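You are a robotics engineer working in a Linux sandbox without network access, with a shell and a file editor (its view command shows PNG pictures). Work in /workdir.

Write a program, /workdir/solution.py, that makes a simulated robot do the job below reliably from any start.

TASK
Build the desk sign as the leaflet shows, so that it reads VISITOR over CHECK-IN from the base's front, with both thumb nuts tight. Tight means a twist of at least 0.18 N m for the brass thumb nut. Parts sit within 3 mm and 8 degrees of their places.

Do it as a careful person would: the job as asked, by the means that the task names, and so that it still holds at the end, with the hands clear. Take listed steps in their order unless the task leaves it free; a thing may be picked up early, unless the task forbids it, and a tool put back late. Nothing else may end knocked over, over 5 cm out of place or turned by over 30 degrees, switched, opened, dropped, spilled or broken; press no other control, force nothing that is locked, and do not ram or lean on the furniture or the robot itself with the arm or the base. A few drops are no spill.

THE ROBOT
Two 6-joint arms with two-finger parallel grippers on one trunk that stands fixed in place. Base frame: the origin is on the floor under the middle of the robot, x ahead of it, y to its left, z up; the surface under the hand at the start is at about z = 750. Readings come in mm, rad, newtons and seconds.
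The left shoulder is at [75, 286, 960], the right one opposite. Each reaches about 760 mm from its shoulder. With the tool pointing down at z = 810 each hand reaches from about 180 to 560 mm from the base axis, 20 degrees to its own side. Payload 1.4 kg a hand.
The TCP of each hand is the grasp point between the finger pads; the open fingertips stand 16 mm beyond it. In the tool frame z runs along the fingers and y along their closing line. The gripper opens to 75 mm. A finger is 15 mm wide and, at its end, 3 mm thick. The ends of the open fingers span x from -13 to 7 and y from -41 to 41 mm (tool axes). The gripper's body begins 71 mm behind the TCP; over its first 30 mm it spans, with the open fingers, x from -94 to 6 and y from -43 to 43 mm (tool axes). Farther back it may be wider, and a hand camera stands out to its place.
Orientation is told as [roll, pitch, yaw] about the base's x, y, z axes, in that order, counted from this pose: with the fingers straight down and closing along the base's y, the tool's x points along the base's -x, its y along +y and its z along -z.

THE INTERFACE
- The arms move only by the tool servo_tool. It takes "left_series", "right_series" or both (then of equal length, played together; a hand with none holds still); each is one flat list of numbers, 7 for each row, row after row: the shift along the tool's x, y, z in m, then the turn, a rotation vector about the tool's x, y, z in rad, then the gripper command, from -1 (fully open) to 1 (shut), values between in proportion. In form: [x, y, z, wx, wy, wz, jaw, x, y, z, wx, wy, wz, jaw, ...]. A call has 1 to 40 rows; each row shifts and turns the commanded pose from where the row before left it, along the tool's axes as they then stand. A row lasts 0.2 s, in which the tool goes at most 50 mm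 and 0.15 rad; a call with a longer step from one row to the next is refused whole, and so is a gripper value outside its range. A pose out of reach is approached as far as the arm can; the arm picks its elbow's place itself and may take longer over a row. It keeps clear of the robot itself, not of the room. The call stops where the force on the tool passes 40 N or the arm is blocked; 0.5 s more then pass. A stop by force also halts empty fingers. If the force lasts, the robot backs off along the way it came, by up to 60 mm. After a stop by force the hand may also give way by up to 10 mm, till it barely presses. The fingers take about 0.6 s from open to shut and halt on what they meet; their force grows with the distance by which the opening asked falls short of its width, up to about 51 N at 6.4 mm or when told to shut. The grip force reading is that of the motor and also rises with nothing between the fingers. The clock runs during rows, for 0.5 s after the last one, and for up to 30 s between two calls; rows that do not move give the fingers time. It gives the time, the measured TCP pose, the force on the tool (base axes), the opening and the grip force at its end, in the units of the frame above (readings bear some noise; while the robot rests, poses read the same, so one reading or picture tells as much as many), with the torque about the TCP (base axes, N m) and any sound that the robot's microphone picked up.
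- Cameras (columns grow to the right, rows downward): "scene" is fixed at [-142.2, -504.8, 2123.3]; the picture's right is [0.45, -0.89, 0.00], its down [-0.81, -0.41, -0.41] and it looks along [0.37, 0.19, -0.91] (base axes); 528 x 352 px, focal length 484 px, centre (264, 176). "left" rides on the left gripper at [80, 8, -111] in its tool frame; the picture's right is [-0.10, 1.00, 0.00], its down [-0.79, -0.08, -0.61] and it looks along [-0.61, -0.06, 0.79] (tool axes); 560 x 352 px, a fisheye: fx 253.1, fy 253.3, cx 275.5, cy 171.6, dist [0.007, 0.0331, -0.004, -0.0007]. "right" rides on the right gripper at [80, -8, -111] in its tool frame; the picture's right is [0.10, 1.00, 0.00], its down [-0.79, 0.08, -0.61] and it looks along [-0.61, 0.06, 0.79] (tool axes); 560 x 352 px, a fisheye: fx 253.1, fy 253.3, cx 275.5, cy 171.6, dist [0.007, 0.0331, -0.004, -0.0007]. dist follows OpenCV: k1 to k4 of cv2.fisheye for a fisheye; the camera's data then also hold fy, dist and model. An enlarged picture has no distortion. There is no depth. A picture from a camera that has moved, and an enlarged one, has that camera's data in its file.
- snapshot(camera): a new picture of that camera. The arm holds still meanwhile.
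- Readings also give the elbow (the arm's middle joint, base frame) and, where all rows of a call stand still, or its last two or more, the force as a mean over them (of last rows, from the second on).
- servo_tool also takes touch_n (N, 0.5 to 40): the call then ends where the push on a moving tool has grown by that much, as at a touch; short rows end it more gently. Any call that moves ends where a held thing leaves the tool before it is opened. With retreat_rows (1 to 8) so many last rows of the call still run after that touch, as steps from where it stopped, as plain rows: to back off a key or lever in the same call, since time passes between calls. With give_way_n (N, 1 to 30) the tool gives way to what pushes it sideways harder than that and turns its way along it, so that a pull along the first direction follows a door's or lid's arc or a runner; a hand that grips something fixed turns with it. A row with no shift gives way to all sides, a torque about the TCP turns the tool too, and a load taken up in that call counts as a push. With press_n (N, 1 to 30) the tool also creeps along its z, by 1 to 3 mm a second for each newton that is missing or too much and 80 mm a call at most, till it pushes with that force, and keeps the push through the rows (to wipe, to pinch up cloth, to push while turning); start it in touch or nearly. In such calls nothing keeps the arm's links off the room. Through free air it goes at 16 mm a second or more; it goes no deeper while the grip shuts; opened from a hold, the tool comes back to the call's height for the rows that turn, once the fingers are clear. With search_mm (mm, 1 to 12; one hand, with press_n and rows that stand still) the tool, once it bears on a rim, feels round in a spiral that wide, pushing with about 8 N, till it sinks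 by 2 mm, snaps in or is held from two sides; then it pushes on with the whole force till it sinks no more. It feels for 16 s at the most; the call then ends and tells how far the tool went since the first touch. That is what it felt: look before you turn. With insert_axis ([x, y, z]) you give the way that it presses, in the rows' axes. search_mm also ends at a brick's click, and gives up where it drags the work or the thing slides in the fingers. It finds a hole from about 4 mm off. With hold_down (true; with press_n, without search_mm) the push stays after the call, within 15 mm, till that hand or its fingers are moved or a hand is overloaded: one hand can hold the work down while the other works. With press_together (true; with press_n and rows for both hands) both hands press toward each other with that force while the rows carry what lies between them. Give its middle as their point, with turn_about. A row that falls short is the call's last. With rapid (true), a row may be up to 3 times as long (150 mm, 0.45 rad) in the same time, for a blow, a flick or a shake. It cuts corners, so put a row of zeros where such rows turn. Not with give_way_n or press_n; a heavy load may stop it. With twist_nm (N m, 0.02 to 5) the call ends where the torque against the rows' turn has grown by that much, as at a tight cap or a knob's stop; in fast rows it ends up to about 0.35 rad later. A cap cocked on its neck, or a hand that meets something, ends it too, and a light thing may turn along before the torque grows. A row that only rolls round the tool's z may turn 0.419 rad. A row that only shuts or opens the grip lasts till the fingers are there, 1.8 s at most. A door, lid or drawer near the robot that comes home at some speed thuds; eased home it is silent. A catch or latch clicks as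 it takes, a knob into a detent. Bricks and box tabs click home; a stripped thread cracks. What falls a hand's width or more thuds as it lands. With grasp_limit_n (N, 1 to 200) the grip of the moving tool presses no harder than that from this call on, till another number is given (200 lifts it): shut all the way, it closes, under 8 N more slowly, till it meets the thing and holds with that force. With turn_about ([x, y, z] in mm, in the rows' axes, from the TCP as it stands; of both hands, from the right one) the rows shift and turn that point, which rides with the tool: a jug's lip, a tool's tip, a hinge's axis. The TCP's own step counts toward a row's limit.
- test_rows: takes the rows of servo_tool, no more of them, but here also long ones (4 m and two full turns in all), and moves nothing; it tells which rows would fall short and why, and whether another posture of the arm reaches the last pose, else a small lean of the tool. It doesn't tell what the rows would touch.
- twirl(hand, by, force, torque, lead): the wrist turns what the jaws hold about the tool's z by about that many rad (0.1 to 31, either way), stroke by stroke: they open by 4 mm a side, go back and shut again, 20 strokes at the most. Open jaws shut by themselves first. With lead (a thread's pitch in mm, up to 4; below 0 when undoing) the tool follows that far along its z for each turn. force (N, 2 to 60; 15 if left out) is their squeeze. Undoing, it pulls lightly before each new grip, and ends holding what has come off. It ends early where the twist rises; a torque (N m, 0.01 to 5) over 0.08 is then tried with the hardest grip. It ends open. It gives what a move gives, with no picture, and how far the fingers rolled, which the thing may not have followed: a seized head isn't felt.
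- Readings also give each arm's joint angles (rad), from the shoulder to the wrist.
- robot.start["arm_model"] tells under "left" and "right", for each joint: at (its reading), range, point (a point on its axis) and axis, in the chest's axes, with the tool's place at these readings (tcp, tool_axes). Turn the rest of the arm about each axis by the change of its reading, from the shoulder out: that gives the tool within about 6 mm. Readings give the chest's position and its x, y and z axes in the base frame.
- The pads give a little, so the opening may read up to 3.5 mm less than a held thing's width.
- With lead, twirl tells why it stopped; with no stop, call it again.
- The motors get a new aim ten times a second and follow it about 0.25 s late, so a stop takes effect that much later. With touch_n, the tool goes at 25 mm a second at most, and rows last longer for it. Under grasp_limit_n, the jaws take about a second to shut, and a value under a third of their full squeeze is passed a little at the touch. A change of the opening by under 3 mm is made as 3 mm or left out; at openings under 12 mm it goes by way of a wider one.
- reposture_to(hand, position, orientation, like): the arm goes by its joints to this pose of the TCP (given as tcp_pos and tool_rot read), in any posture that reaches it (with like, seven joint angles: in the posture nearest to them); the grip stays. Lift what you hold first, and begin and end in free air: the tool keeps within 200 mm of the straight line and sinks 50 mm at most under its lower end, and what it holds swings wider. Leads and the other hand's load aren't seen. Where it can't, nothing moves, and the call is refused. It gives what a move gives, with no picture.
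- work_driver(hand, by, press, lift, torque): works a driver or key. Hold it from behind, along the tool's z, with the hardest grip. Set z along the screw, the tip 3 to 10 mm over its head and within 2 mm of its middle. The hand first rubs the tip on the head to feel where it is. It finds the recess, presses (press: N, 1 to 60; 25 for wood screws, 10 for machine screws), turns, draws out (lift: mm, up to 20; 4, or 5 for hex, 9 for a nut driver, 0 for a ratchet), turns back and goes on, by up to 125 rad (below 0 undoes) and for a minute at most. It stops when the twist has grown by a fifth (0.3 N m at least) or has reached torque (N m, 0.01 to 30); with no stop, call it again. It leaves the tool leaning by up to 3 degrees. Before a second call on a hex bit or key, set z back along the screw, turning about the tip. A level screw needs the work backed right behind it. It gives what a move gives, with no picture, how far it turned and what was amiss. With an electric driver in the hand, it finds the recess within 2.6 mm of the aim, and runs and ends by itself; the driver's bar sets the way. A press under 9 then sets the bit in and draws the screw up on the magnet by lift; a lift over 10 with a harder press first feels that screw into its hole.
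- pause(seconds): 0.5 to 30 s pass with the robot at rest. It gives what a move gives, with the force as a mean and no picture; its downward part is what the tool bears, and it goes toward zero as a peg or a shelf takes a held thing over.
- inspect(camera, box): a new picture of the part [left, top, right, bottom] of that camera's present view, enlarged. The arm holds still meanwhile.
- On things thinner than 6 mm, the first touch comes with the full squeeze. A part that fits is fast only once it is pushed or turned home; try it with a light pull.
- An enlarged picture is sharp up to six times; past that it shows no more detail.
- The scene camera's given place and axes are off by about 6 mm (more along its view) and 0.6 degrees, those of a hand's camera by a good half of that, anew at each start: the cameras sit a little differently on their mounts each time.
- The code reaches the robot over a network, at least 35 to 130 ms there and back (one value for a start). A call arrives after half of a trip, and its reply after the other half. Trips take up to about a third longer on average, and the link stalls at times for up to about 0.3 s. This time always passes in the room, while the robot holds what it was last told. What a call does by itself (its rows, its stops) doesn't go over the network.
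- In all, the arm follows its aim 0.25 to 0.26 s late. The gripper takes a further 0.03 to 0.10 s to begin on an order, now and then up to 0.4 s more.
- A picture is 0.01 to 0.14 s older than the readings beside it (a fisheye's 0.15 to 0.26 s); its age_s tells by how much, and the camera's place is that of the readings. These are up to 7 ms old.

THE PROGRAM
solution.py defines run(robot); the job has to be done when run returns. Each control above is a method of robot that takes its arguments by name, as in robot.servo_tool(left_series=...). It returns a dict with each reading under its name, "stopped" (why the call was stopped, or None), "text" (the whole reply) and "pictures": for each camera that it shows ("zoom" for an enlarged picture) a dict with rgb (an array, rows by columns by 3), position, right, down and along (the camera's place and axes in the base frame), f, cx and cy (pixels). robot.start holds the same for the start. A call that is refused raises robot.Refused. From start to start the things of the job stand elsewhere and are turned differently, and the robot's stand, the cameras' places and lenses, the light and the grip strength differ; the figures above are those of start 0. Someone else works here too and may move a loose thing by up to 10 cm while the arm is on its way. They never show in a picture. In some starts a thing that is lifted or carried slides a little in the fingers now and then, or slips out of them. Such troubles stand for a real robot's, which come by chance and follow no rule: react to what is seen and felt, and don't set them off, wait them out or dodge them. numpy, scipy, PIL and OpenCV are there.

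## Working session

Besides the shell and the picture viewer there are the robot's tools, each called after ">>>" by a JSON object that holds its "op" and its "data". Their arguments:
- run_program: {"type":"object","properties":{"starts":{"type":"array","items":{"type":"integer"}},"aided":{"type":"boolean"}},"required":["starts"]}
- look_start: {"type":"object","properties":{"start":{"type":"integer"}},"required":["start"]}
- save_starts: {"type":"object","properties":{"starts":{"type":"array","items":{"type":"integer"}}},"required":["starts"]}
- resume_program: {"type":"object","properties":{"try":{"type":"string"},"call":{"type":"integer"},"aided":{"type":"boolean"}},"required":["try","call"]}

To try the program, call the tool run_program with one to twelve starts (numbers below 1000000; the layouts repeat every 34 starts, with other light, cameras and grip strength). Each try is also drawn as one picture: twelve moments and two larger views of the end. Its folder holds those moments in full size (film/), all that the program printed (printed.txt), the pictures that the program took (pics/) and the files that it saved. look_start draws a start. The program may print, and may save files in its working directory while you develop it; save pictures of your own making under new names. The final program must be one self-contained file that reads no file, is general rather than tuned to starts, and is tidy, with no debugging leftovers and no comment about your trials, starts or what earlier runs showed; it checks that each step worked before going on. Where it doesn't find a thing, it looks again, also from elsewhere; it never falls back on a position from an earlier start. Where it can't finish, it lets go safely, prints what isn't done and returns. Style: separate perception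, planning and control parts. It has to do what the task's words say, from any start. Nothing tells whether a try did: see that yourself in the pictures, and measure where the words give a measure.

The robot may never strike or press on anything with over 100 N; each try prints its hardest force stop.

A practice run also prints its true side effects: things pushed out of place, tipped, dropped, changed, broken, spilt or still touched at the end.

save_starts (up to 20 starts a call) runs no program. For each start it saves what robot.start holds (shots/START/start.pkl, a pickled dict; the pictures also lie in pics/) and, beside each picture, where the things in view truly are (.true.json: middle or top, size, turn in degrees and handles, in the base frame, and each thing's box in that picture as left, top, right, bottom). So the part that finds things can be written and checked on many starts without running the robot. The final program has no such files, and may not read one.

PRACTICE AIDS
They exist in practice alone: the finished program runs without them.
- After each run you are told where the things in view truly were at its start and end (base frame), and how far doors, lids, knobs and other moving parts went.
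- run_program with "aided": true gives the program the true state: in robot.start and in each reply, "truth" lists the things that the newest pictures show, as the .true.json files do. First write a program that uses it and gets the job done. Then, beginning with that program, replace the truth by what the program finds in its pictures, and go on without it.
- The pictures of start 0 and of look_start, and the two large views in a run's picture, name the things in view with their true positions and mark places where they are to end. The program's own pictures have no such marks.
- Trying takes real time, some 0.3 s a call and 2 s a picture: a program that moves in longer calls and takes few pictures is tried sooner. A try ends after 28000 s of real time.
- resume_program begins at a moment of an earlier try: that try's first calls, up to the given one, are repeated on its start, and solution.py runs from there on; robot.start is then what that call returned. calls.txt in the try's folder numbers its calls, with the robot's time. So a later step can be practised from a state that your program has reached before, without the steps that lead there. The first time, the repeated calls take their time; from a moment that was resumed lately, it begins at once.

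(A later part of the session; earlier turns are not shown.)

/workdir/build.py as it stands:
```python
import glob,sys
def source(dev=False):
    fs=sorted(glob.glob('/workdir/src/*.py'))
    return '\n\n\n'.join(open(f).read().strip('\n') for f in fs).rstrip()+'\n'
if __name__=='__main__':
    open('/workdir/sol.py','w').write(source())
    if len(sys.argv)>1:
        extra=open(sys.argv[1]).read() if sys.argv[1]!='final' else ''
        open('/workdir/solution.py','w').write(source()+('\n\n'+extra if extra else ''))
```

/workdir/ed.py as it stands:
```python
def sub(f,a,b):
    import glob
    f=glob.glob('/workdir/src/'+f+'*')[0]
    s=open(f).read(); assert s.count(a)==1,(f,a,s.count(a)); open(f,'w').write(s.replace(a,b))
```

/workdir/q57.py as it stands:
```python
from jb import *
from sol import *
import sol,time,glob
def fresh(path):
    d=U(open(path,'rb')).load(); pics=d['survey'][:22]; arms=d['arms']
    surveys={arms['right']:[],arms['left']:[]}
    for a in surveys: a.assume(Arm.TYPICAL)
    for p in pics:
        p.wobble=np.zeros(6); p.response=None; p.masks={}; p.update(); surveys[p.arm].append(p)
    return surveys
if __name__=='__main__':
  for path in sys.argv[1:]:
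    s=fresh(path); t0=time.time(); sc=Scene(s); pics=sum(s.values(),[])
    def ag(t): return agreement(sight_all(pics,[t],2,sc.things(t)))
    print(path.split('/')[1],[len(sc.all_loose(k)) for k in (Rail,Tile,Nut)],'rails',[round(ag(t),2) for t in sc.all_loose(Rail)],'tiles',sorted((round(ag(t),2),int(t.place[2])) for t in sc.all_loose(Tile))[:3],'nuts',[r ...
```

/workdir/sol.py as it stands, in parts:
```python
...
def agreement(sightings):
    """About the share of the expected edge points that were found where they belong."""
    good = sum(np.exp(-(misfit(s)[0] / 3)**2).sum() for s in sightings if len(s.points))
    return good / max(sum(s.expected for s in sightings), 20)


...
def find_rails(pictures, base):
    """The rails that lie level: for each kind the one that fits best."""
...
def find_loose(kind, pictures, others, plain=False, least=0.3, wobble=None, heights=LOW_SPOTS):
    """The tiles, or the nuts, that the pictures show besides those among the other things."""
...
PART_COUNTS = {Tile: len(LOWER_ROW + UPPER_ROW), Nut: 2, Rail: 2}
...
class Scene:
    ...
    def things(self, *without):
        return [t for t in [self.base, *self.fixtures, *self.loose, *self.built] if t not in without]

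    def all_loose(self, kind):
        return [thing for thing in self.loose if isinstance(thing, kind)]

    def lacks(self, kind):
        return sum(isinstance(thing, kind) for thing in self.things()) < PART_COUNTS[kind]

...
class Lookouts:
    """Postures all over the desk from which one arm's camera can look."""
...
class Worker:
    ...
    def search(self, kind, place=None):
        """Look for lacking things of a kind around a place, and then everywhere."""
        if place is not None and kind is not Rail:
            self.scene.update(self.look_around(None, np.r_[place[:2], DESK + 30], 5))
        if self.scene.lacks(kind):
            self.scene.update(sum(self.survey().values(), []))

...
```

```bash
cd /workdir && cat src/70_plan.py src/80_hand.py; cat jb.py q46.py e8.py mk.sh
```

```text
# ======================================================================================
# Planning: free space and routes
# ======================================================================================

APPROACHES, LIFTS = (70.0, 50.0, 35.0), (35.0, 20.0)  # straight ways to and from a grasp, the best first
TIGHT, ROOMY, GUARD = 2.0, 16.0, 8.0  # clearances: at a grasp, on a route, and from the robot's stand
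LEVERS = np.array([400.0, 400.0, 350.0, 240.0, 170.0, 60.0])  # about how far each joint moves the tool per rad
CARRY_POSTURE = np.array([0.0, 0.1, 1.6, np.pi - 1.7, 0.0, 0.0])


def surface_points(solid, step):
    """Points on the faces of a solid that is a box, or two rectangles joined by planes."""
    corners = solid.corners.reshape(2, 2, 2, 3)
    shares = [np.linspace(0, 1, int(np.abs(np.diff(corners, axis=k)).max() / step) + 2) for k in range(3)]
    weights = [np.c_[1 - share, share] for share in shares]
    points = np.einsum("ia,jb,kc,abcx->ijkx", *weights, corners)
    outer = np.ones(points.shape[:3], bool)
    outer[1:-1, 1:-1, 1:-1] = False
    return points[outer]


@functools.lru_cache(maxsize=None)
def gripper_points(gap):
    """Points on the fingers, the body, the wrist and the camera, in the tool's frame."""
    *fingers, body, _ = gripper_solids(gap)
    camera = [Solid.box((-12, -14, -130), (66, 14, -113)), Solid.box((64, -24, -141), (101, 24, -103))]
    rings = [circle(32, z, 12, (-44, 0)) for z in range(-200, -101, 25)]
    return np.concatenate([*(surface_points(finger, 7.0) for finger in fingers),
                           *(surface_points(piece, 9.0) for piece in [body, *camera]), *rings])


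def load_points(thing, grip):
    """Points on a held thing, in the tool's frame."""
    points = [s.corners if len(s.corners) > 8 else surface_points(s, 8.0) for s in thing.solids]
    return transform(grip, np.concatenate(points))


class Obstacles:
    """The desk and the convex pieces of some things, for quick questions of distance."""

    def __init__(self, things):
        pieces = [(thing.pose, solid) for thing in things for solid in thing.bulk]
        corners = [transform(pose, solid.corners) for pose, solid in pieces]
        self.low, self.high = np.array([(c.min(0), c.max(0)) for c in corners]).transpose(1, 0, 2)
        self.planes = [solid.planes @ inverse(pose) for pose, solid in pieces]

    def clearance(self, points, limit=40.0):
        """The least distance from the points to anything, up to a limit."""
        low, high = points.min(0), points.max(0)
        room = min(limit, low[2] - DESK)
        gaps = np.maximum(self.low - high, low - self.high).max(1)
        for k in np.flatnonzero(gaps < max(room, 0)):
            reach = max(room, 0)
            near = points[points[:, 2] < self.high[k, 2] + reach]
            near = near[np.all((near > self.low[k] - reach) & (near < self.high[k] + reach), 1)]
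            if len(near):
                room = min(room, (near @ self.planes[k][:, :3].T + self.planes[k][:, 3]).max(1).min())
        return room

    def room(self, tool, read, points, limit=40.0):
        """The same for points of a tool. The robot itself keeps a margin from its stand, and in
        that goes by the pose that it reads."""
        guarded = Stand.solids[0].distance(transform(read, points)).min() - GUARD
        return self.clearance(transform(tool, points), min(limit, guarded))

    def allow_links(self, arm, joints):
        skeleton = arm.skeleton(joints)
        return self.clearance(np.r_[np.linspace(skeleton[1], skeleton[2], 6), skeleton[3:]], 51.0) > 50

    def allow(self, arm, joints, points, needed):
        """Whether a posture keeps the tool's points that far from all, and the links clear."""
        return (self.room(arm.true_tool(joints), arm.forward(joints), points, needed + 1) > needed
                and self.allow_links(arm, joints))

    def allow_leg(self, arm, start, end, points, needed):
        """The same for the straight way between two postures."""
        count = int(np.abs((end - start) * [500, 500, 450, 300, 250, 200]).max() / 12) + 2
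        way = np.linspace(start, end, count)[np.argsort(np.arange(count) * 0.618 % 1)]
        return all(self.allow(arm, joints, points, needed) for joints in way)


def backed(tool, distance):
    return tool @ shift(0, 0, -distance)


def roomy_along(arm, joints, path, points, obstacles):
    """The postures of a path that are in roomy space, as far as it is no tighter than its start;
    each with its number."""
    needed = min(obstacles.room(arm.true_tool(joints), arm.forward(joints), points) - 1.5, ROOMY)
    for number, posture in enumerate(path):
        if posture is None or arm.room(posture) < 0.01 or not obstacles.allow_leg(
                arm, joints, posture, points, needed):
            return
        if obstacles.allow(arm, posture, points, ROOMY):
            yield number, posture
        joints = posture


def ways_up(arm, joints, points, obstacles):
    """Ways upward from a posture into roomy space, as (cost, postures)."""
    tool, heights = arm.true_tool(joints), (20, 45, 75, 110, 150, 190)
    inward = -unit(np.r_[(tool[:3, 3] - arm.foot)[:2], 0])
    ways = [(0.0, [joints])] if obstacles.allow(arm, joints, points, ROOMY) else []
    for lean in (0.0, 0.7, -0.4):
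        path = (arm.joints_for(shift(*(height * (UP + lean * inward))) @ tool) for height in heights)
        ways += [(heights[k] * (1 + abs(lean)), [joints, posture])
                 for k, posture in roomy_along(arm, joints, path, points, obstacles)]
    for cost, way in list(ways):
        high = CARRY_POSTURE.copy()
        high[[0, 5]] = way[-1][[0, 5]]
        ways.append((cost + 400, [*way, high]))
    return ways


def ways_out(arm, joints, points, obstacles):
    """Ways that first leave a posture in any direction and then go upward."""
    ways = ways_up(arm, joints, points, obstacles)
    directions = unit(np.random.default_rng(0).normal((0, -0.7, 0, 0, 0, 0), 1, (150, 6))) / LEVERS
    paths = (joints + np.outer((15, 35, 60, 90), direction) for direction in directions)
    exits = (found[-1][1] for found in (list(roomy_along(arm, joints, path, points, obstacles))
                                        for path in paths) if found)
    for posture in itertools.islice(exits, 4):
        ways += [(cost + 100, [joints, *way]) for cost, way in ways_up(arm, posture, points, obstacles)]
    return ways


def plan_route(arm, start, goal, points, obstacles):
    """The lowest clear route between two postures, as a list of postures; None if none."""
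    @functools.lru_cache(maxsize=None)
    def clear(first, second):
        return obstacles.allow_leg(arm, np.array(first), np.array(second), points, ROOMY)

    for escapes in (ways_up, ways_out):
        pairs = itertools.product(*(escapes(arm, end, points, obstacles) for end in (start, goal)))
        for (_, up), (_, down) in sorted(pairs, key=lambda pair: pair[0][0] + pair[1][0]):
            legs = [*(way[-2:] for way in (up, down) if way[-1][1] == CARRY_POSTURE[1]), (up[-1], down[-1])]
            if all(clear(*map(tuple, leg)) for leg in legs):
                return [*up[1:], *down[::-1]]
    return None


# ======================================================================================
# Planning: where to look from
# ======================================================================================

# Places of the tools in the robot's own reach, as x, y, z and yaw, pitch, roll in degrees.
SURVEY = {
    "left": [(440, 220, 975, 95, 0, -10), (270, 160, 985, 75, 0, 0), (380, 40, 975, 40, 0, -12),
             (290, 30, 985, -15, 0, -10), (260, 130, 960, -80, 0, 0), (450, 130, 960, -90, -15, 10),
             (460, 330, 975, -95, 10, 0), (260, 400, 975, -85, 0, 0), (240, 330, 985, -20, 0, 0)],
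    "right": [(290, -230, 985, 0, 0, 0), (250, -60, 975, 30, -8, 0), (400, -120, 975, -60, 0, 15),
              (430, -330, 965, -105, 0, 0), (260, -380, 985, -100, 10, 0), (400, -500, 965, -115, 0, 10),
              (220, -560, 975, -50, -5, 0), (260, -660, 975, 35, 0, 0), (470, -540, 975, 65, 5, -12),
              (250, -440, 960, 75, -10, 0), (430, -300, 950, 95, 0, 0), (330, -140, 945, 100, -20, 0),
              (250, -230, 985, 115, 10, -15)]}
PARKED = {"left": (200, 520, 985, 55), "right": (200, -520, 985, -55)}

Target = namedtuple("Target", "thing points normal facing used apart")


def read_posture(arm, place):
    """The joints for a place given as x, y, z and yaw, pitch, roll in degrees."""
    return arm.backward(tool_down(place[:3], *np.array(place[3:]) * DEG))


def survey_postures(arm, attempt):
    """High postures from which one arm sees its half of the desk; others at each attempt."""
    change = np.array([0.1 * np.sin(2.2 * attempt), 0, 0.03 * (attempt % 3), 0, 0, 0])
    postures = [read_posture(arm, place) + change for place in SURVEY[arm.side]]
    return [joints * [1, 1, 1, 1, 1, 1 - 0.25 * (attempt % 2)] for joints in postures]


def face_target(tile, used):
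    """A tile's letter face, to be seen from ahead, and not again from the places used."""
    return Target(tile, transform(tile.pose, face_points((9, 13))[::13, ::18].reshape(-1, 3)),
                  -tile.pose[:3, 0], (0.4, 1.0), used, 15 * DEG)


def spot_target(thing, place, size, used):
    """What is at a place, to be seen aslant from above, and from another side than before."""
    return Target(thing, place + np.r_[circle(size, 4, 4), [(0, 0, 4)]], UP, (0.55, 0.93), used, 40 * DEG)


class Lookouts:
    """Postures all over the desk from which one arm's camera can look."""

    def __init__(self, arm, lens, base):
        self.arm, self.lens = arm, lens
        reaches = [arm.backward(tool_down((60 + out, arm.foot[1], height), 0, pitch * DEG))
                   for out in (170, 250, 330, 400, 460, 520) for height in (860, 940)
                   for pitch in (-25, 0, 20)]
        postures = np.array([joints + np.array([azimuth, 0, 0, 0, 0, spin]) * DEG for joints in reaches
                             for azimuth in range(-72, 73, 12) for spin in range(-108, 109, 36)])
        postures = postures[arm.room(postures) > 0.05]
        tools = np.array([arm.true_tool(joints) for joints in postures])
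        x, y = tools[:, :2, 3].T
        keep = (x > 170) & (x < base.place[0] + 190) & (np.abs(y - base.place[1]) < 520)
        keep &= y * np.sign(arm.foot[1]) > -220
        self.postures, self.cameras = postures[keep], tools[keep] @ arm.true_mount

    def worths(self, target):
        """How well each lookout shows a target, if nothing is in between."""
        eyes, middle = self.cameras[:, :3, 3], target.points.mean(0)
        local = np.einsum("npi,nij->npj", target.points - eyes[:, None], self.cameras[:, :3, :3])
        good = self.lens.shows_at("open", self.lens.pixels(local))[0].all(1)
        good &= (unit(local)[..., 2] > 0.68).all(1)
        ways, distance = unit(eyes - middle), np.linalg.norm(eyes - middle, axis=1)
        facing = ways @ target.normal
        good &= (facing > target.facing[0]) & (facing < target.facing[1]) & (distance < 520)
        for eye in target.used:
            good &= ways @ unit(eye - middle) < np.cos(target.apart)
        return good * (1 + np.minimum(facing, 0.7) * 250 / np.maximum(distance, 200))

    def choose(self, targets, scene, joints):
        """The best lookout for these targets: its score, its posture and the targets it shows."""
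        worths = np.array([self.worths(target) for target in targets]).T
        effort = (np.abs(self.postures - joints) * [0.4, 0.3, 0.3, 0.2, 0.2, 0.15]).max(1)
        hopes = np.where(worths.any(1), worths.sum(1) - effort, -np.inf)
        obstacles, best = Obstacles(scene.things()), (-np.inf, None, [])
        for k in np.argsort(-hopes)[:300]:
            if hopes[k] <= best[0]:
                break
            if obstacles.allow(self.arm, self.postures[k], gripper_points(MAX_GAP), 30.0):
                view = self.lens.seen_from(self.postures[k])
                shown = [i for i in np.flatnonzero(worths[k])
                         if not view.hidden(targets[i].points, scene.things(targets[i].thing), 1.5).any()]
                score = worths[k, shown].sum() - effort[k]
                if shown and score > best[0]:
                    best = score, self.postures[k], [targets[i] for i in shown]
        return best


# ======================================================================================
# Control: one hand
# ======================================================================================

HALF_BAND = np.array([0.004, 0.015, 0.015, 0.010, 0.012, 0.011])  # how far each joint stops short
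TRIM_GAIN = np.array([1.0, 1.0, 0.7, 0.75, 1.0, 1.0])
STIFFNESS = np.array([80.0, 80.0, 80.0, 10.0, 10.0, 10.0]) * 1000  # N mm per rad
ROW_SHIFT, ROW_TURN, MAX_ROWS, FAST = 45.0, 0.14, 40, 60.0
STOPS = {"left the tool": Slip, "force": Bump, "blocked": Bump}


class Hand:
    """Moves one arm. Its joints stop short of their command by a friction band, so each
    command is sent that far beyond its goal; the bands are learned on the way."""

    def __init__(self, robot, side):
        self.robot, self.side = robot, side
        self.reading = robot.start
        read = self.read_pose()
        self.arm = Arm(side, inverse(read) @ camera_pose(robot.start["pictures"][side]))
        self.command = self.joints
        self.band, self.anchored, self.strain = HALF_BAND.copy(), np.zeros(6), 0.0
        self.jaw, self.white = -1.0, np.zeros(3, np.float32)
        self.lens = Picture(robot.start["pictures"][side], self.arm, self.command, self.gap, self.white)
        self.held, self.grip, self.width = None, None, 0.0

    def read_pose(self):
        axes = Rotation.from_euler("xyz", self.reading[self.side + "_tool_rot"]).as_matrix()
        return frame(axes @ FINGERS_DOWN, self.reading[self.side + "_tcp_pos"])

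    @property
    def joints(self):
        return self.arm.backward(self.read_pose())

    @property
    def preload(self):
        return preload_of(self.command, self.joints)

    @property
    def tool(self):
        return self.arm.true_tool(self.joints, self.preload)

    @property
    def gap(self):
        return self.reading[self.side + "_finger_gap"]

    @property
    def twist(self):
        """The torque against a clockwise turn about the vertical, with the joints' friction."""
        return self.reading[self.side + "_moment"][2]

    @property
    def grasp(self):
        return Grasp(inverse(self.grip), self.width, 0.0)

    @property
    def holds(self):
        return self.held is not None and self.width - 4 < self.gap < self.width + 2.5

    def look(self):
        data = self.robot.snapshot(camera=self.side)["pictures"][self.side]
        return Picture(data, self.arm, self.command, self.gap, self.white)

    def zoom(self, points, least=60.0):
        """An enlarged picture that holds these points."""
        pixels = self.lens.seen_from(self.joints).project(points)
        size = np.array(self.lens.rgb.shape[1::-1])
        half = np.clip(np.ptp(pixels, axis=0).max() / 2 + 8, least / 2, size[1] / 2)
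        middle = np.clip((pixels.min(0) + pixels.max(0)) / 2, half, size - half)
        box = np.r_[middle - half, middle + half].round().tolist()
        data = self.robot.inspect(camera=self.side, box=box)["pictures"]["zoom"]
        return Picture(data, self.arm, self.command, self.gap, self.white)

    def send(self, commands, rest=1, **options):
        """Play one row for each joint command, and some rows that stand still."""
        poses = [self.arm.forward(joints) for joints in [self.command, *commands]]
        steps = [inverse(a) @ b for a, b in zip(poses, poses[1:])] + [np.eye(4)] * rest
        rows = np.array([[*(step[:3, 3] / 1000), *rotation_vector(step), self.jaw] for step in steps])
        for first in range(0, len(rows), MAX_ROWS):
            series = {self.side + "_series": rows[first:first + MAX_ROWS].ravel().tolist()}
            try:
                self.reading = self.robot.servo_tool(**series, **options)
                stopped = self.reading["stopped"] or ("short" in self.reading["text"] and "it fell short")
            except self.robot.Refused as refusal:
                stopped = refusal
            if stopped:
                self.command, self.anchored, self.strain = self.joints, np.zeros(6), 0.0
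                kind = next((kind for words, kind in STOPS.items() if words in str(stopped)), Trouble)
                raise kind(f"the {self.side} arm stopped: {stopped}")
        self.command = commands[-1] if len(commands) else self.command

    def _rows_to(self, start, end, pace):
        """Commands from one to another in steps that a row can make."""
        for count in itertools.count(1):
            commands = np.linspace(start, end, count + 1)
            poses = [self.arm.forward(joints) for joints in commands]
            steps = np.array([difference(a, b) for a, b in zip(poses, poses[1:])])
            turn, move = np.linalg.norm(steps.reshape(-1, 2, 3), axis=2).max(0)
            if turn < ROW_TURN and move < ROW_SHIFT and (np.abs(end - start) * LEVERS).max() < pace * count:
                return list(commands[1:])

    def follow(self, postures, pace=FAST, dwell=1, strains=None, least=0.2):
        """Go through these postures, in a straight line of the joints from each to the next.

        With strains, the commands lie that much farther still, to push on something. In free
        air the joints come to rest a band short of the command; that tells where the command
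        is, and how wide the bands are."""
        commands, here, free = [self.command], self.joints, strains is None
        lead, run = self.command - here - self.strain, np.zeros(6)
        for posture, strain in zip(postures, [0.0] * len(postures) if free else strains):
            step = posture - here
            moving = np.abs(step) * LEVERS > np.where(step * lead >= self.band * np.abs(step) / 2, 0, least)
            posture = np.where(moving, posture, here)
            turned = np.where(moving, np.sign(step) * self.band, lead)
            if np.abs(turned - lead).max() > 0.004:
                commands += self._rows_to(commands[-1], here + turned + self.strain, FAST)
            commands += self._rows_to(commands[-1], posture + turned + strain, pace)
            commands += commands[-1:] * dwell
            run = np.where(moving & (run * step < 0), 0, run) + posture - here
            here, lead, self.strain = posture, turned, strain
        before = self.joints
        self.send(commands[1:], (4 if pace > FAST / 2 else 2) - dwell)
        if free:
            way = np.sign(lead)
            slid = (np.abs(run) > 0.015) | ((self.joints - before) * way * LEVERS > 0.4)
            short = (self.command - self.joints) * way - self.band
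            self.band = self.band + 0.15 * np.clip(short, -0.01, 0.01) * (self.anchored == -way)
            self.anchored = np.where(slid, way, 0)
            stuck = np.clip(self.command - self.joints, -self.band, self.band)
            self.command = self.joints + np.where(slid, way * self.band, stuck)

    def posture_for(self, tool):
        """The joints for a true pose, with the backlash of the way there."""
        joints = self.arm.joints_for(tool, self.preload, 0.0)
        if joints is None:
            raise Trouble("a pose is out of reach")
        moving = np.abs(joints - self.joints) > 0.001
        preload = np.where(moving, np.sign(joints - self.joints), self.preload)
        better = self.arm.joints_for(tool, preload, 0.0)
        return joints if better is None else better

    def line(self, *goals, pace=15.0):
        """Go through true poses in straight lines."""
        postures = []
        for start, goal in zip([self.tool, *goals], goals):
            twist = difference(start, goal)
            count = int(max(np.linalg.norm(twist[3:]) / 14, np.linalg.norm(twist[:3]) / 0.1)) + 1
            postures += [self.posture_for(nudged(start, twist * (k + 1) / count)) for k in range(count)]
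        self.follow(postures, pace, dwell=0)

    def push(self, stages, point, pace=4.0):
        """Go through true poses while a point of the tool pushes with a force; stages are
        pairs of a pose and a force."""
        postures = [self.posture_for(tool) for tool, _ in stages]
        strains = [self.arm.point_rates(joints, point) @ force / STIFFNESS
                   for joints, (_, force) in zip(postures, stages)]
        self.follow(postures, pace, dwell=0, strains=strains, least=0.7)

    def trim(self, goal, within=1.0, tries=5):
        """Bring the tool to a true pose near by; gives the error left. Small steps scatter, so a
        little more error will do after each try."""
        for attempt in range(tries + 1):
            twist = difference(self.tool, goal)
            error = max(np.linalg.norm(twist[3:]), 60 * np.linalg.norm(twist[:3]))
            if error < within * (1 + 0.3 * attempt) or attempt == tries:
                return error
            step = self.posture_for(goal) - self.joints
            miss = np.abs(step) * LEVERS
            self.follow([self.joints + TRIM_GAIN * step * (miss > 0.5 * min(within, miss.max()))], dwell=0)

    def relax(self):
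        """Take the push out of the joints."""
        self.send(self._rows_to(self.command, self.joints, FAST), rest=0)
        self.anchored, self.strain = np.zeros(6), 0.0

    def anchor(self):
        """Move every joint a little, upward, to learn where its command is."""
        self.follow([self.joints - 0.03 * np.r_[np.sign(self.joints[0]), 1, 1, np.sign(self.joints[3:])]])

    def aim_gap(self, gap):
        """The fingers go to this gap during the next move."""
        self.jaw = float(np.clip(1 - 2 * gap / MAX_GAP, -1, 1))

    def open(self, gap):
        self.aim_gap(gap)
        self.send([], rest=2)

    def shut(self, squeeze=200):
        self.aim_gap(0)
        self.send([], rest=2, grasp_limit_n=squeeze)

    def take(self, thing, grasp):
        """Shut on a thing; the pads centre it and turn it square to themselves."""
        self.shut()
        self.held, self.width = thing, grasp.width
        off = inverse(self.tool) @ thing.pose @ grasp.entry
        self.grip = twist_frame(np.r_[rotation_vector(off), off[:3, 3]] * (0, 1, 0, 1, 0, 1)) @ inverse(grasp.tool)
        if not self.holds:
            raise Trouble(f"{thing.name} is not between the fingers")
        thing.pinched = np.abs(grasp.tool[:3, 1]).argmax()

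    def find_held(self, others, *points):
        """A picture of the held thing and of these points, and the grip that it shows; other
        things may hide a part of it."""
        thing = self.held
        if not self.holds:
            raise Trouble(f"{thing.name} is no longer between the fingers")
        thing.pose = self.tool @ self.grip
        picture = self.look() if isinstance(thing, Rail) else self.zoom(np.concatenate([thing.corners, *points]), 130)
        return picture, find_in_hand(thing, self.grip, picture, others)

    def measure(self, others, *points):
        """Correct the grip by such a picture; gives the picture."""
        picture, self.grip = self.find_held(others, *points)
        return picture

    def release(self):
        """Open gently and draw the fingers back."""
        self.relax()
        if self.jaw == 1:
            self.open(self.gap + 18)
        if self.held is not None:
            self.held.pinched = None
        self.held = None
        self.withdraw()

    def lift(self):
        self.line(raised(self.tool, leeway(self.arm, self.tool, raised, (*LIFTS, 10))))

    def withdraw(self):
        """Go back along the fingers, or else upward, as far as the arm can."""
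        tool = self.tool
        for move, distances in ((backed, APPROACHES), (raised, LIFTS), (backed, (20, 10))):
            if distance := leeway(self.arm, tool, move, distances):
                return self.line(move(tool, distance), pace=20)
from rd import *
import zlib, io
def jload(path):
    job=U(io.BytesIO(zlib.decompress(open(path,'rb').read()))).load(); return job
from jb import *
from sol import *
import time
def gs(g): return f"w{g.width:.0f} c{g.cost:.1f}"
def first(job,t,goal=None,shunned=()):
    t0=time.time(); plan=Transfer(job.scene,t,job.arms,Tried([],[]),goal,shunned); f=plan.first_hold()
    if f is None: print('   none',round(time.time()-t0,1)); return
    arm,g,al,st=f; tool=t.pose@al@g.entry
    print('   ',arm.side,gs(g),'z',tool[:3,2].round(2),'y',tool[:3,1].round(2),'tip',(transform(tool,(0,0,16))-t.place).round(),'skew',(rotation_vector(g.entry@inverse(g.tool))/DEG).round(),'cost',round(grasp_cost(arm,tool,g,plan.obstacles),1),'stage',st and (st.rest[:3,3].round(),st.rest[2,:3].round(1)),round(time.time()-t0,1))
if __name__=='__main__':
  job=jload(sys.argv[1])
  if len(sys.argv)>2:
    p=np.array(list(map(float,sys.argv[2:4]))); t=min(job.scene.loose,key=lambda t:np.linalg.norm(t.place[:2]-p)); print(t.pose.round(2)); first(job,t)
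  else:
    for t in job.scene.loose:
        if not isinstance(t,Rail):
            t0=time.time()
            if is_shut_in(t,job.scene,job.arms): print(t.name,t.place.round(),t.pose[2,:3].round(2),round(time.time()-t0,1)); first(job,t,None,[job.scene.base])
LIMIT, RESUME, MAXTR = 4500, None, 8
class Enough(BaseException): pass
def run(robot):
    res = RESUME.get(start_number()) if RESUME else None
    job = begin(robot, res); t0 = PX[0].t; n = [0]
    if not res:
        shots = []; wrap(Hand, 'look', None, lambda r, c, h: shots.append(r) if job.scene is None else None)
        def keep0(r, c, s):
            for p in shots: p.masks = {}
            dump(dict(scene=job.scene, arms={k: h.arm for k, h in job.hands.items()}, survey=shots), 'survey0.pkl')
        wrap(Worker, 'read_letters', lambda s, t: (keep0(0, 0, s), shots.clear()) if shots else None)
    def check(s, *a):
        if PX[0].t - t0 > LIMIT: raise Enough()
    for name in ('put_tile', 'put_rail', 'start_nut', 'tighten_nut'): wrap(Job, name, check)
    def count(s):
        n[0] += 1
        if n[0] > MAXTR: raise Enough()
    wrap(Job, 'recover', count)
    try:
        trouble = job.work(); job.leave()
        print('trouble:', trouble)
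    except Enough:
        pass
    except Exception:
        log(traceback.format_exc()); print(traceback.format_exc()[-500:])
    due = job.steps_due()
    print(f't {PX[0].t:.0f} recoveries {n[0]} due {len(due)}', due[0][0] if due else '')
#!/bin/bash
cd /workdir; cat devx.py devlog.py $1 > v/_extra.py; python build.py v/_extra.py; python -c "import ast;ast.parse(open('solution.py').read())"
```

```bash
cd /workdir && cp -r src src_old11 && cat ed.py && cat > p1.py <<'EOF'
from ed import sub
sub('60', '''        self.loose += find_loose(Nut, pictures, self.things())
        for tile in self.all_loose(Tile):
''', '''        self.loose = [t for t in self.loose if agreement([s for s in sightings if s.thing is t]) > 0.4]
        if self.lacks(Rail):
            self.loose = self.all_loose(Tile) + max(find_rails(pictures, self.base), self.all_loose(Rail), key=len)
        if self.lacks(Tile):
            self.loose += find_loose(Tile, pictures, self.things(), least=0.45)
        self.loose += find_loose(Nut, pictures, self.things())
        for tile in self.all_loose(Tile):
''')
sub('90', '''            self.lookouts[hand] = Lookouts(hand.arm, hand.lens, self.scene.base)
''', '''            self.lookouts[hand] = Lookouts(hand.arm, hand.lens, self.scene.base)
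        for kind in PART_COUNTS:
            self.search(kind)
''')
EOF
PYTHONPATH=. python p1.py && python build.py && python q57.py runs/044_start217/survey0.pkl runs/044_start218/survey0.pkl runs/042_start134/survey0.pkl; grep -n "def agreement" -A12 src/*.py; grep -n "NO_FORCE\|def raised" src/*.py | head; sed -n 1,330p src/30_shapes.py | grep -n "class \|def \|solids =\|bulk" 
```

```text
def sub(f,a,b):
    import glob
    f=glob.glob('/workdir/src/'+f+'*')[0]
    s=open(f).read(); assert s.count(a)==1,(f,a,s.count(a)); open(f,'w').write(s.replace(a,b))
044_start217 [2, 15, 2] rails [0.75, 0.81] tiles [(0.65, 773), (0.74, 773), (0.77, 773)] nuts [0.8, 0.84] 58
044_start218 [2, 15, 2] rails [0.81, 0.9] tiles [(0.7, 773), (0.76, 778), (0.8, 778)] nuts [0.86, 0.84] 57
042_start134 [2, 15, 2] rails [0.87, 0.86] tiles [(0.76, 778), (0.77, 774), (0.79, 773)] nuts [0.91, 0.87] 47
src/45_adjust.py:31:def agreement(sightings):
src/45_adjust.py-32-    """About the share of the expected edge points that were found where they belong."""
src/45_adjust.py-33-    good = sum(np.exp(-(misfit(s)[0] / 3)**2).sum() for s in sightings if len(s.points))
src/45_adjust.py-34-    return good / max(sum(s.expected for s in sightings), 20)
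src/45_adjust.py-35-
src/45_adjust.py-36-
src/45_adjust.py-37-def adjust(sightings, loose, arms=(), wobble=WOBBLE, rounds=4, tolerance=1.5):
src/45_adjust.py-38-    """Robust least squares over arm errors, single pictures' poses and things' poses.
src/45_adjust.py-39-
src/45_adjust.py-40-    `loose` maps each thing that may move to its expected pose and the spread about it: six
src/45_adjust.py-41-    numbers for the base's axes, or a matrix whose columns are the twists of one spread.
src/45_adjust.py-42-    """
src/45_adjust.py-43-    loose = {thing: (pose, np.diag(spread) if spread.ndim == 1 else spread)
--
src/50_find.py:131:    def agreement_at(pose):
src/50_find.py-132-        thing.pose = base.pose @ pose
src/50_find.py-133-        return agreement(sight_all(pictures, [thing], 4, others))
src/50_find.py-134-
src/50_find.py-135-    def spanning(heights):
src/50_find.py-136-        return [frame(rot_x((far - near) / (2 * POST_Y)), (near + far) / 2 * UP)
src/50_find.py-137-                for near in heights for far in heights if abs(far - near) < 60]
src/50_find.py-138-
src/50_find.py-139-    if isinstance(thing, Nut):
src/50_find.py-140-        poses = [shift(*post, height) for post in Base.posts for height in NUT_SEAT + np.arange(0, 15, 3.5)]
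src/50_find.py-141-        poses = [pose for pose in poses if all(other.distance(transform(base.pose @ pose, (8, 0, 0))) > 0
src/50_find.py-142-                                               for other in others if isinstance(other, Nut))]
src/50_find.py-143-        steps = []
src/10_geometry.py:68:def raised(pose, height):
src/85_skills.py:7:NO_FORCE = np.zeros(3)
src/85_skills.py:53:        self.push((NO_FORCE, (*self.OVER, -4.5), 1.0), pace=3)
src/85_skills.py:121:    def push(self, tools, force=NO_FORCE):
src/90_worker.py:171:        hand.push([(raised(tool, -2), NO_FORCE)], hand.grip[:3, 3], 3)
23:def join_edges(parts):
28:def line_edge(start, end, inward, cue, step=3.0, trim=1.5):
38:def ring_edge(radius, height, centre, cue, outside=False, count=16):
44:def box_outline(eye, low, high, cue, step, bevel=0.0, pinched=None):
60:def cylinder_outline(eye, radius, bottom, top, centre, cue, step=3.0):
73:def slot_y(index, count):
77:def slot_rims(count, height):
89:class Thing:
96:    def __init__(self, pose):
100:    def bulk(self):
105:    def corners(self):
109:    def place(self):
112:    def distance(self, points):
117:class Tile(Thing):
120:    solids = (Solid.box(-TILE / 2, TILE / 2),)
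126:    def aliases(self):
133:    def pose_like(self, other):
138:    def outline(self, eye):
142:class Nut(Thing):
145:    solids = (Solid.cylinder(*NUT_HEAD), Solid.cylinder(*NUT_COLLAR))
150:    def pose_like(self, other):
156:    def outline(self, eye):
173:class Tray(Thing):
176:    solids = (Solid.box((-100, -85, 0), (100, 85, TRAY_TOP)),
182:class Cradle(Thing):
185:    solids = (Solid.box((-52, -98, 0), (52, 98, 4)),
190:class Leaflet(Thing):
194:    solids = (Solid(np.r_[transform(face, box_corners((0, -212, 0), (6, 212, 308))),
199:    def outline(self, eye):
207:class Stand(Thing):
211:    solids = (Solid.box(*bounds), Solid.cylinder(60, 860, 1010, (60, -300)),
215:    def outline(self, eye):
220:class Base(Thing):
226:    solids = (Solid.box(*strip), Solid.box((-45, -172, 0), (45, 172, PLATE_TOP)),
229:    bulk = (*solids, *(Solid.cylinder(6, BASE_TOP, POST_TIP, post) for post in posts))
233:    def outline(self, eye):
243:class Sign(Thing):
246:    solids = (Solid.box((-14, -HALF_LENGTH, BASE_TOP), (14, HALF_LENGTH, POST_TIP + 3)),)
249:class Rail(Thing):
256:    def __init__(self, pose, slotted):
262:        self.solids = (Solid.box(*self.bounds),)
267:    def outline(self, eye):
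271:class Fingertips(Thing):
274:    def __init__(self, picture):
278:    def pose(self):
281:    def outline(self, eye):
296:def gripper_solids(gap):
298:    def slab(z, back, thickness, side):
308:def arc(centre, radii, start, end):
```

```bash
cd /workdir && sed -n 85,135p src/30_shapes.py; sed -n 140,156p src/30_shapes.py; sed -n 186,232p src/30_shapes.py; sed -n 247,306p src/30_shapes.py; sed -n 1,121p src/10_geometry.py | grep -n "^def \|^class \|^[A-Z]\|    def " ; cat devlog.py | head -70
```

```text
                                   (0, s, 0), BRIGHT, 3.0, 2.5))
    return parts


class Thing:
    """A rigid part: its pose, its convex pieces and the edges by which it is seen."""

    solids, pinched = (), None
    slack = (0.5 * DEG, 0.5)  # how far it may be off square and off the middle between the pads
    steadiness = 0.016  # the agreement that it takes to believe in a slide, per mm or degree

    def __init__(self, pose):
        self.pose = pose

    @property
    def bulk(self):
        """The pieces that a hand keeps clear of."""
        return self.solids

    @property
    def corners(self):
        return transform(self.pose, np.concatenate([solid.corners for solid in self.solids]))

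    @property
    def place(self):
        return self.pose[:3, 3]

    def distance(self, points):
        local = transform(inverse(self.pose), points)
        return np.min([solid.distance(local) for solid in self.solids], axis=0)


class Tile(Thing):
    """Its origin is its middle; the letter is on the face toward -x."""

    solids = (Solid.box(-TILE / 2, TILE / 2),)
    radius, colour, name = 30.0, "blue", "a tile"
    core = box_corners((-2, -9, -17), (2, 9, 17))
    letter, stood, slack = None, False, (0.05 * DEG, 0.15)

    @property
    def aliases(self):
        """Turns that leave it looking the same, as far as is known. One that was found standing
        keeps its upper end."""
        if self.stood or (self.letter is not None and self.letter not in SAME_UPSIDE_DOWN):
            return [np.eye(4)]
        return [np.eye(4), frame(rot_x(np.pi))]

    def pose_like(self, other):
        """Of the poses in which it fills the same room, the one most like another."""
        poses = [self.pose @ np.diag([x, y, x * y, 1]) for x in (1, -1) for y in (1, -1)]


class Nut(Thing):
    """Its origin is its middle; z runs from the collar to the knurled head."""

    solids = (Solid.cylinder(*NUT_HEAD), Solid.cylinder(*NUT_COLLAR))
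    radius, colour, name = 16.0, "brass", "a thumb nut"
    core = circle(8, 3, 8)
    aliases = [frame(rot_z(angle * DEG)) for angle in range(0, 360, 15)]

    def pose_like(self, other):
        """Its pose with its y level, so that the fingers can close along it."""
        axis = self.pose[:3, 2]
        level = unit(np.cross(UP, axis)) if abs(axis[2]) < 0.9999 else other[:3, 1] * (1, 1, 0)
        return frame(np.c_[np.cross(unit(level), axis), unit(level), axis], self.place)

    def outline(self, eye):
              *(Solid.box((-52, y - 8, 0), (52, y + 8, CRADLE_TOP)) for y in (-90, 90)))
    radius, lanes = 115.0, (-31, 31)


class Leaflet(Thing):
    """A leaning board; its origin is the middle of its foot."""

    face = frame(rot_y(30 * DEG))
    solids = (Solid(np.r_[transform(face, box_corners((0, -212, 0), (6, 212, 308))),
                          box_corners((0, -212, 0), (170, 212, 0))]),)
    radius = 380.0
    plan_middle, plan_half = np.array([0, -100, 51.0]), np.array([0, 92.4, 22.4])

    def outline(self, eye):
        """The edges of the sign's dark plan, which is printed at the lower right."""
        ways = np.array([(0, -1, -1), (0, 1, -1), (0, 1, 1), (0, -1, 1)])
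        corners = transform(self.face, self.plan_middle + ways * self.plan_half)
        return join_edges([line_edge(a, b, corners.mean(0) - (a + b) / 2, DARK, 5.0)
                           for a, b in zip(corners, np.roll(corners, 1, 0))])


class Stand(Thing):
    """The slab on which the robot's arms stand; it reaches over the desk's edge."""

    bounds = ((-100, -435, 800), (160, 435, 860))
    solids = (Solid.box(*bounds), Solid.cylinder(60, 860, 1010, (60, -300)),
              Solid.cylinder(60, 860, 1010, (60, 300)))
    radius = 1200.0

    def outline(self, eye):
        edges = join_edges(box_outline(eye, *self.bounds, DARK, 15.0))
        return Edges(*(column[edges.points[:, 0] > 90] for column in edges))


class Base(Thing):
    """Its origin is on the desk, under the middle of the row of slots."""

    radius = 230.0
    posts = [(0.0, -POST_Y), (0.0, POST_Y)]
    strip = ((-20, -HALF_LENGTH, PLATE_TOP), (20, HALF_LENGTH, BASE_TOP))
    solids = (Solid.box(*strip), Solid.box((-45, -172, 0), (45, 172, PLATE_TOP)),
              *(Solid.cylinder(radius, BASE_TOP, top, post)
                for post in posts for radius, top in POST_STEPS))
    bulk = (*solids, *(Solid.cylinder(6, BASE_TOP, POST_TIP, post) for post in posts))
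    row, height = LOWER_ROW, BASE_TOP
    rims = slot_rims(len(row), height)



class Rail(Thing):
    """Its origin is the middle of its underside."""

    radius, colour, row, steadiness = 170.0, "wood", UPPER_ROW, 0.004
    core = np.c_[np.tile((-9, 9), 12), np.linspace(-160, 160, 24), np.full(24, 9)]
    aliases = [np.eye(4), frame(rot_z(np.pi))]

    def __init__(self, pose, slotted):
        super().__init__(pose)
        self.slotted, self.name = slotted, "the slotted rail" if slotted else "the top rail"
        self.seat = POST_STEPS[0 if slotted else 1][1]
        self.height, self.hole = (14.0, 6.65) if slotted else (10.0, 3.75)
        self.bounds = ((-14, -HALF_LENGTH, 0), (14, HALF_LENGTH, self.height))
        self.solids = (Solid.box(*self.bounds),)
        self.rims = [ring_edge(self.hole, self.height, post, BRIGHT, True) for post in Base.posts]
        if slotted:
            self.rims += slot_rims(len(self.row), self.height)

    def outline(self, eye):
        return join_edges(box_outline(eye, *self.bounds, WARM, 8.0) + self.rims)


class Fingertips(Thing):
    """The open fingers as their own camera sees them; they tell how it is mounted."""

    def __init__(self, picture):
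        self.picture = picture

    @property
    def pose(self):
        return self.picture.tool

    def outline(self, eye):
        parts = []
        for s in (-1, 1):
            parts += [line_edge((6.9, s * 40.15, 12), (7, s * 43.65, -8), (0, -s, 0), DARK, 2, 0),
                      line_edge((7, s * 46.8, -18), (7, s * 57.7, -44), (0, -s, 0), DARK, 2.8, 0),
                      line_edge((-14.2, s * 37.5, 6), (-30.2, s * 37.5, -18), (0, s, 0), DARK, 2.8, 0),
                      line_edge((5.9, s * 38.5, 16), (5.9, s * 39.3, 16), (0, 0, -1), DARK, 0.25, 0)]
        return join_edges(parts)


# Cross sections of a finger: their z, the x of their back edge and their thickness.
FINGER_SECTIONS = ((16, -8, 3), (-10, -26, 6.5), (-48, -58, 22), (-60, -94, 23))


@functools.lru_cache(maxsize=None)
def gripper_solids(gap):
    """The fingers and the body, in the tool's frame."""
    def slab(z, back, thickness, side):
        return [(x, side * (gap / 2 + t), z) for x in (back, 7) for t in (0, thickness)]

    fingers = [Solid(slab(*lower, side) + slab(*upper, side))
               for side in (-1, 1) for lower, upper in zip(FINGER_SECTIONS, FINGER_SECTIONS[1:])]
    width = max(43, gap / 2 + 23)
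    return fingers + [Solid.box((-94, -width, -101), (7, width, -60)),
                      Solid.cylinder(32, -200, -101, (-44, 0))]

6:DEG = np.pi / 180
7:UP = np.array([0.0, 0.0, 1.0])
8:FINGERS_DOWN = np.diag([-1.0, 1.0, -1.0])
11:def rot_x(angle):
16:def rot_y(angle):
21:def rot_z(angle):
26:def rotation(vector):
30:def rotation_vector(matrix):
34:def frame(axes=None, origin=(0, 0, 0)):
42:def shift(x, y, z):
46:def inverse(pose):
50:def transform(pose, points):
54:def twist_frame(twist):
58:def nudged(pose, twist):
63:def difference(start, goal):
68:def raised(pose, height):
72:def heading(vector):
76:def unit(vectors):
80:def tool_down(position, yaw, pitch=0.0, roll=0.0):
84:def box_corners(low, high):
88:def circle(radius, height, count, centre=(0, 0)):
94:class Solid:
97:    def __init__(self, corners):
102:    def box(cls, low, high):
106:    def cylinder(cls, radius, bottom, top, centre=(0, 0)):
109:    def distance(self, points):
113:    def hides(self, eye, points, margin=0.0):
# ---- dev logging (appended after devx)
import traceback, json, zlib
LOG = []
class Proxy:
    def __init__(s, robot, calls=0):
        s._r, s.calls, s.t, s.start, s.Refused = robot, calls, robot.start['t'], robot.start, robot.Refused
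    def __getattr__(s, n):
        f = getattr(s._r, n)
        def g(**k):
            s.calls += 1
            r = f(**k); s.t = r.get('t', s.t) or s.t
            if r.get('stopped') or re.search('thud|click|crack|sound|hear|short', r['text']): log('  REPLY', r['text'][:300].replace('\n', ' | '))
            return r
        return g
PX = [None]
_lf = [None]
def log(*a):
    if _lf[0] is None: _lf[0] = open('log.txt', 'w', buffering=1)
    print(f'{PX[0].t:7.1f} #{PX[0].calls}', *a, file=_lf[0])
def nm(t): return f"{type(t).__name__}{getattr(t,'letter','') or ''}@{t.place.round().astype(int)}"
def pz(p): return f"{p[:3,3].round(1)} z{p[2,:3].round(2)} yaw{heading(p[:3,0] if abs(p[2,0])<.8 else p[:3,2])/DEG:.0f}"
def gs(g): return f"w{g.width:.0f} z{np.round(g.tool[:3,2],2)} tip{transform(g.tool,(0,0,16)).round()} c{g.cost:.1f}" + (' SKEW' if g.entry is not g.tool else '')
def wrap(owner, name, before=None, after=None):
    f = owner[name] if isinstance(owner, dict) else getattr(owner, name)
    def g(*a, **k):
        c = before(*a, **k) if before else None
        r = f(*a, **k)
        if after: after(r, c, *a, **k)
        return r
    g.__name__ = name
    owner.__setitem__(name, g) if isinstance(owner, dict) else setattr(owner, name, g)
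def dbg(p, things, tag):
    k = 2 if p.distortion is not None else 1
    im = cv2.resize((255 * (p.rgb[..., ::-1] / 255.)**.75).astype('u1'), None, fx=k, fy=k, interpolation=cv2.INTER_CUBIC)
    for t in things:
        e = t.outline(transform(inverse(t.pose), p.eye))
        for uv in p.project(transform(t.pose, e.points)):
            if np.abs(uv).max() < 2000: cv2.circle(im, tuple(int(round(v * 16)) for v in (uv + .5) * k - .5), 12, (0, 255, 0), -1, cv2.LINE_AA, 4)
    cv2.putText(im, f'#{PX[0].calls} {tag}', (5, 15), 0, .5, (0, 255, 255))
    cv2.imwrite(f'd{PX[0].calls:04d}_{tag.split()[0]}.jpg', im)
_ti = Trouble.__init__
def _tinit(s, m, thing=None):
    _ti(s, m, thing); log('TROUBLE', m, thing and nm(thing), '<', ' '.join(f.name for f in traceback.extract_stack()[-9:-1][::-1] if f.name != 'g'))
Trouble.__init__ = _tinit
FIT = [0]
wrap(globals(), 'refine', None, lambda r, c, *a, **k: FIT.__setitem__(0, r))
def _conf(self, thing, pictures):
    before = thing.pose; keep('confirm', self, thing, *pictures)
    r = _conf0(self, thing, pictures)
    d = deg6(difference(before, thing.pose)); log(f'  confirm {nm(thing)} fit {FIT[0]:.2f}', d.round(1), 'OK' if r else 'NOT THERE', len(pictures))
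    if pictures and (FIT[0] < .7 or np.abs(d).max() > 3 or not r): dbg(pictures[0], [thing], 'confirm')
    return r
_conf0 = Scene.confirm; Scene.confirm = _conf
def keep(tag, *things):
    for p in things:
        if isinstance(p, Picture): p.masks = {}
    import io; b = io.BytesIO(); _P(b).dump(things); open(f'k{PX[0].calls:04d}_{tag}.pkl', 'wb').write(b.getvalue())
def _fih(thing, grip, picture, others):
    keep('hand', thing, grip, picture, others)
    try:
        r = _fih0(thing, grip, picture, others); fit = agreement([picture.sight(thing, 1, others)]); d = deg6(difference(grip, r))
        log(f'  in hand fit {fit:.2f} (tool axes)', d.round(1))
        if fit < .7 or np.abs(d).max() > 3: dbg(picture, [thing], 'hand')
        return r
    except Trouble:
        dbg(picture, [thing], 'hand'); raise
_fih0 = find_in_hand; find_in_hand = _fih
NREF = [0]
wrap(globals(), 'refine', lambda *a, **k: NREF.__setitem__(0, NREF[0] + 1))
def _seen(r, c, self, thing, host, picture, **w): log(f'  as_seen fit {FIT[0]:.2f} guide {NREF[0]-c}', deg6(difference(thing.pose, r)).round(1)[2:])
```

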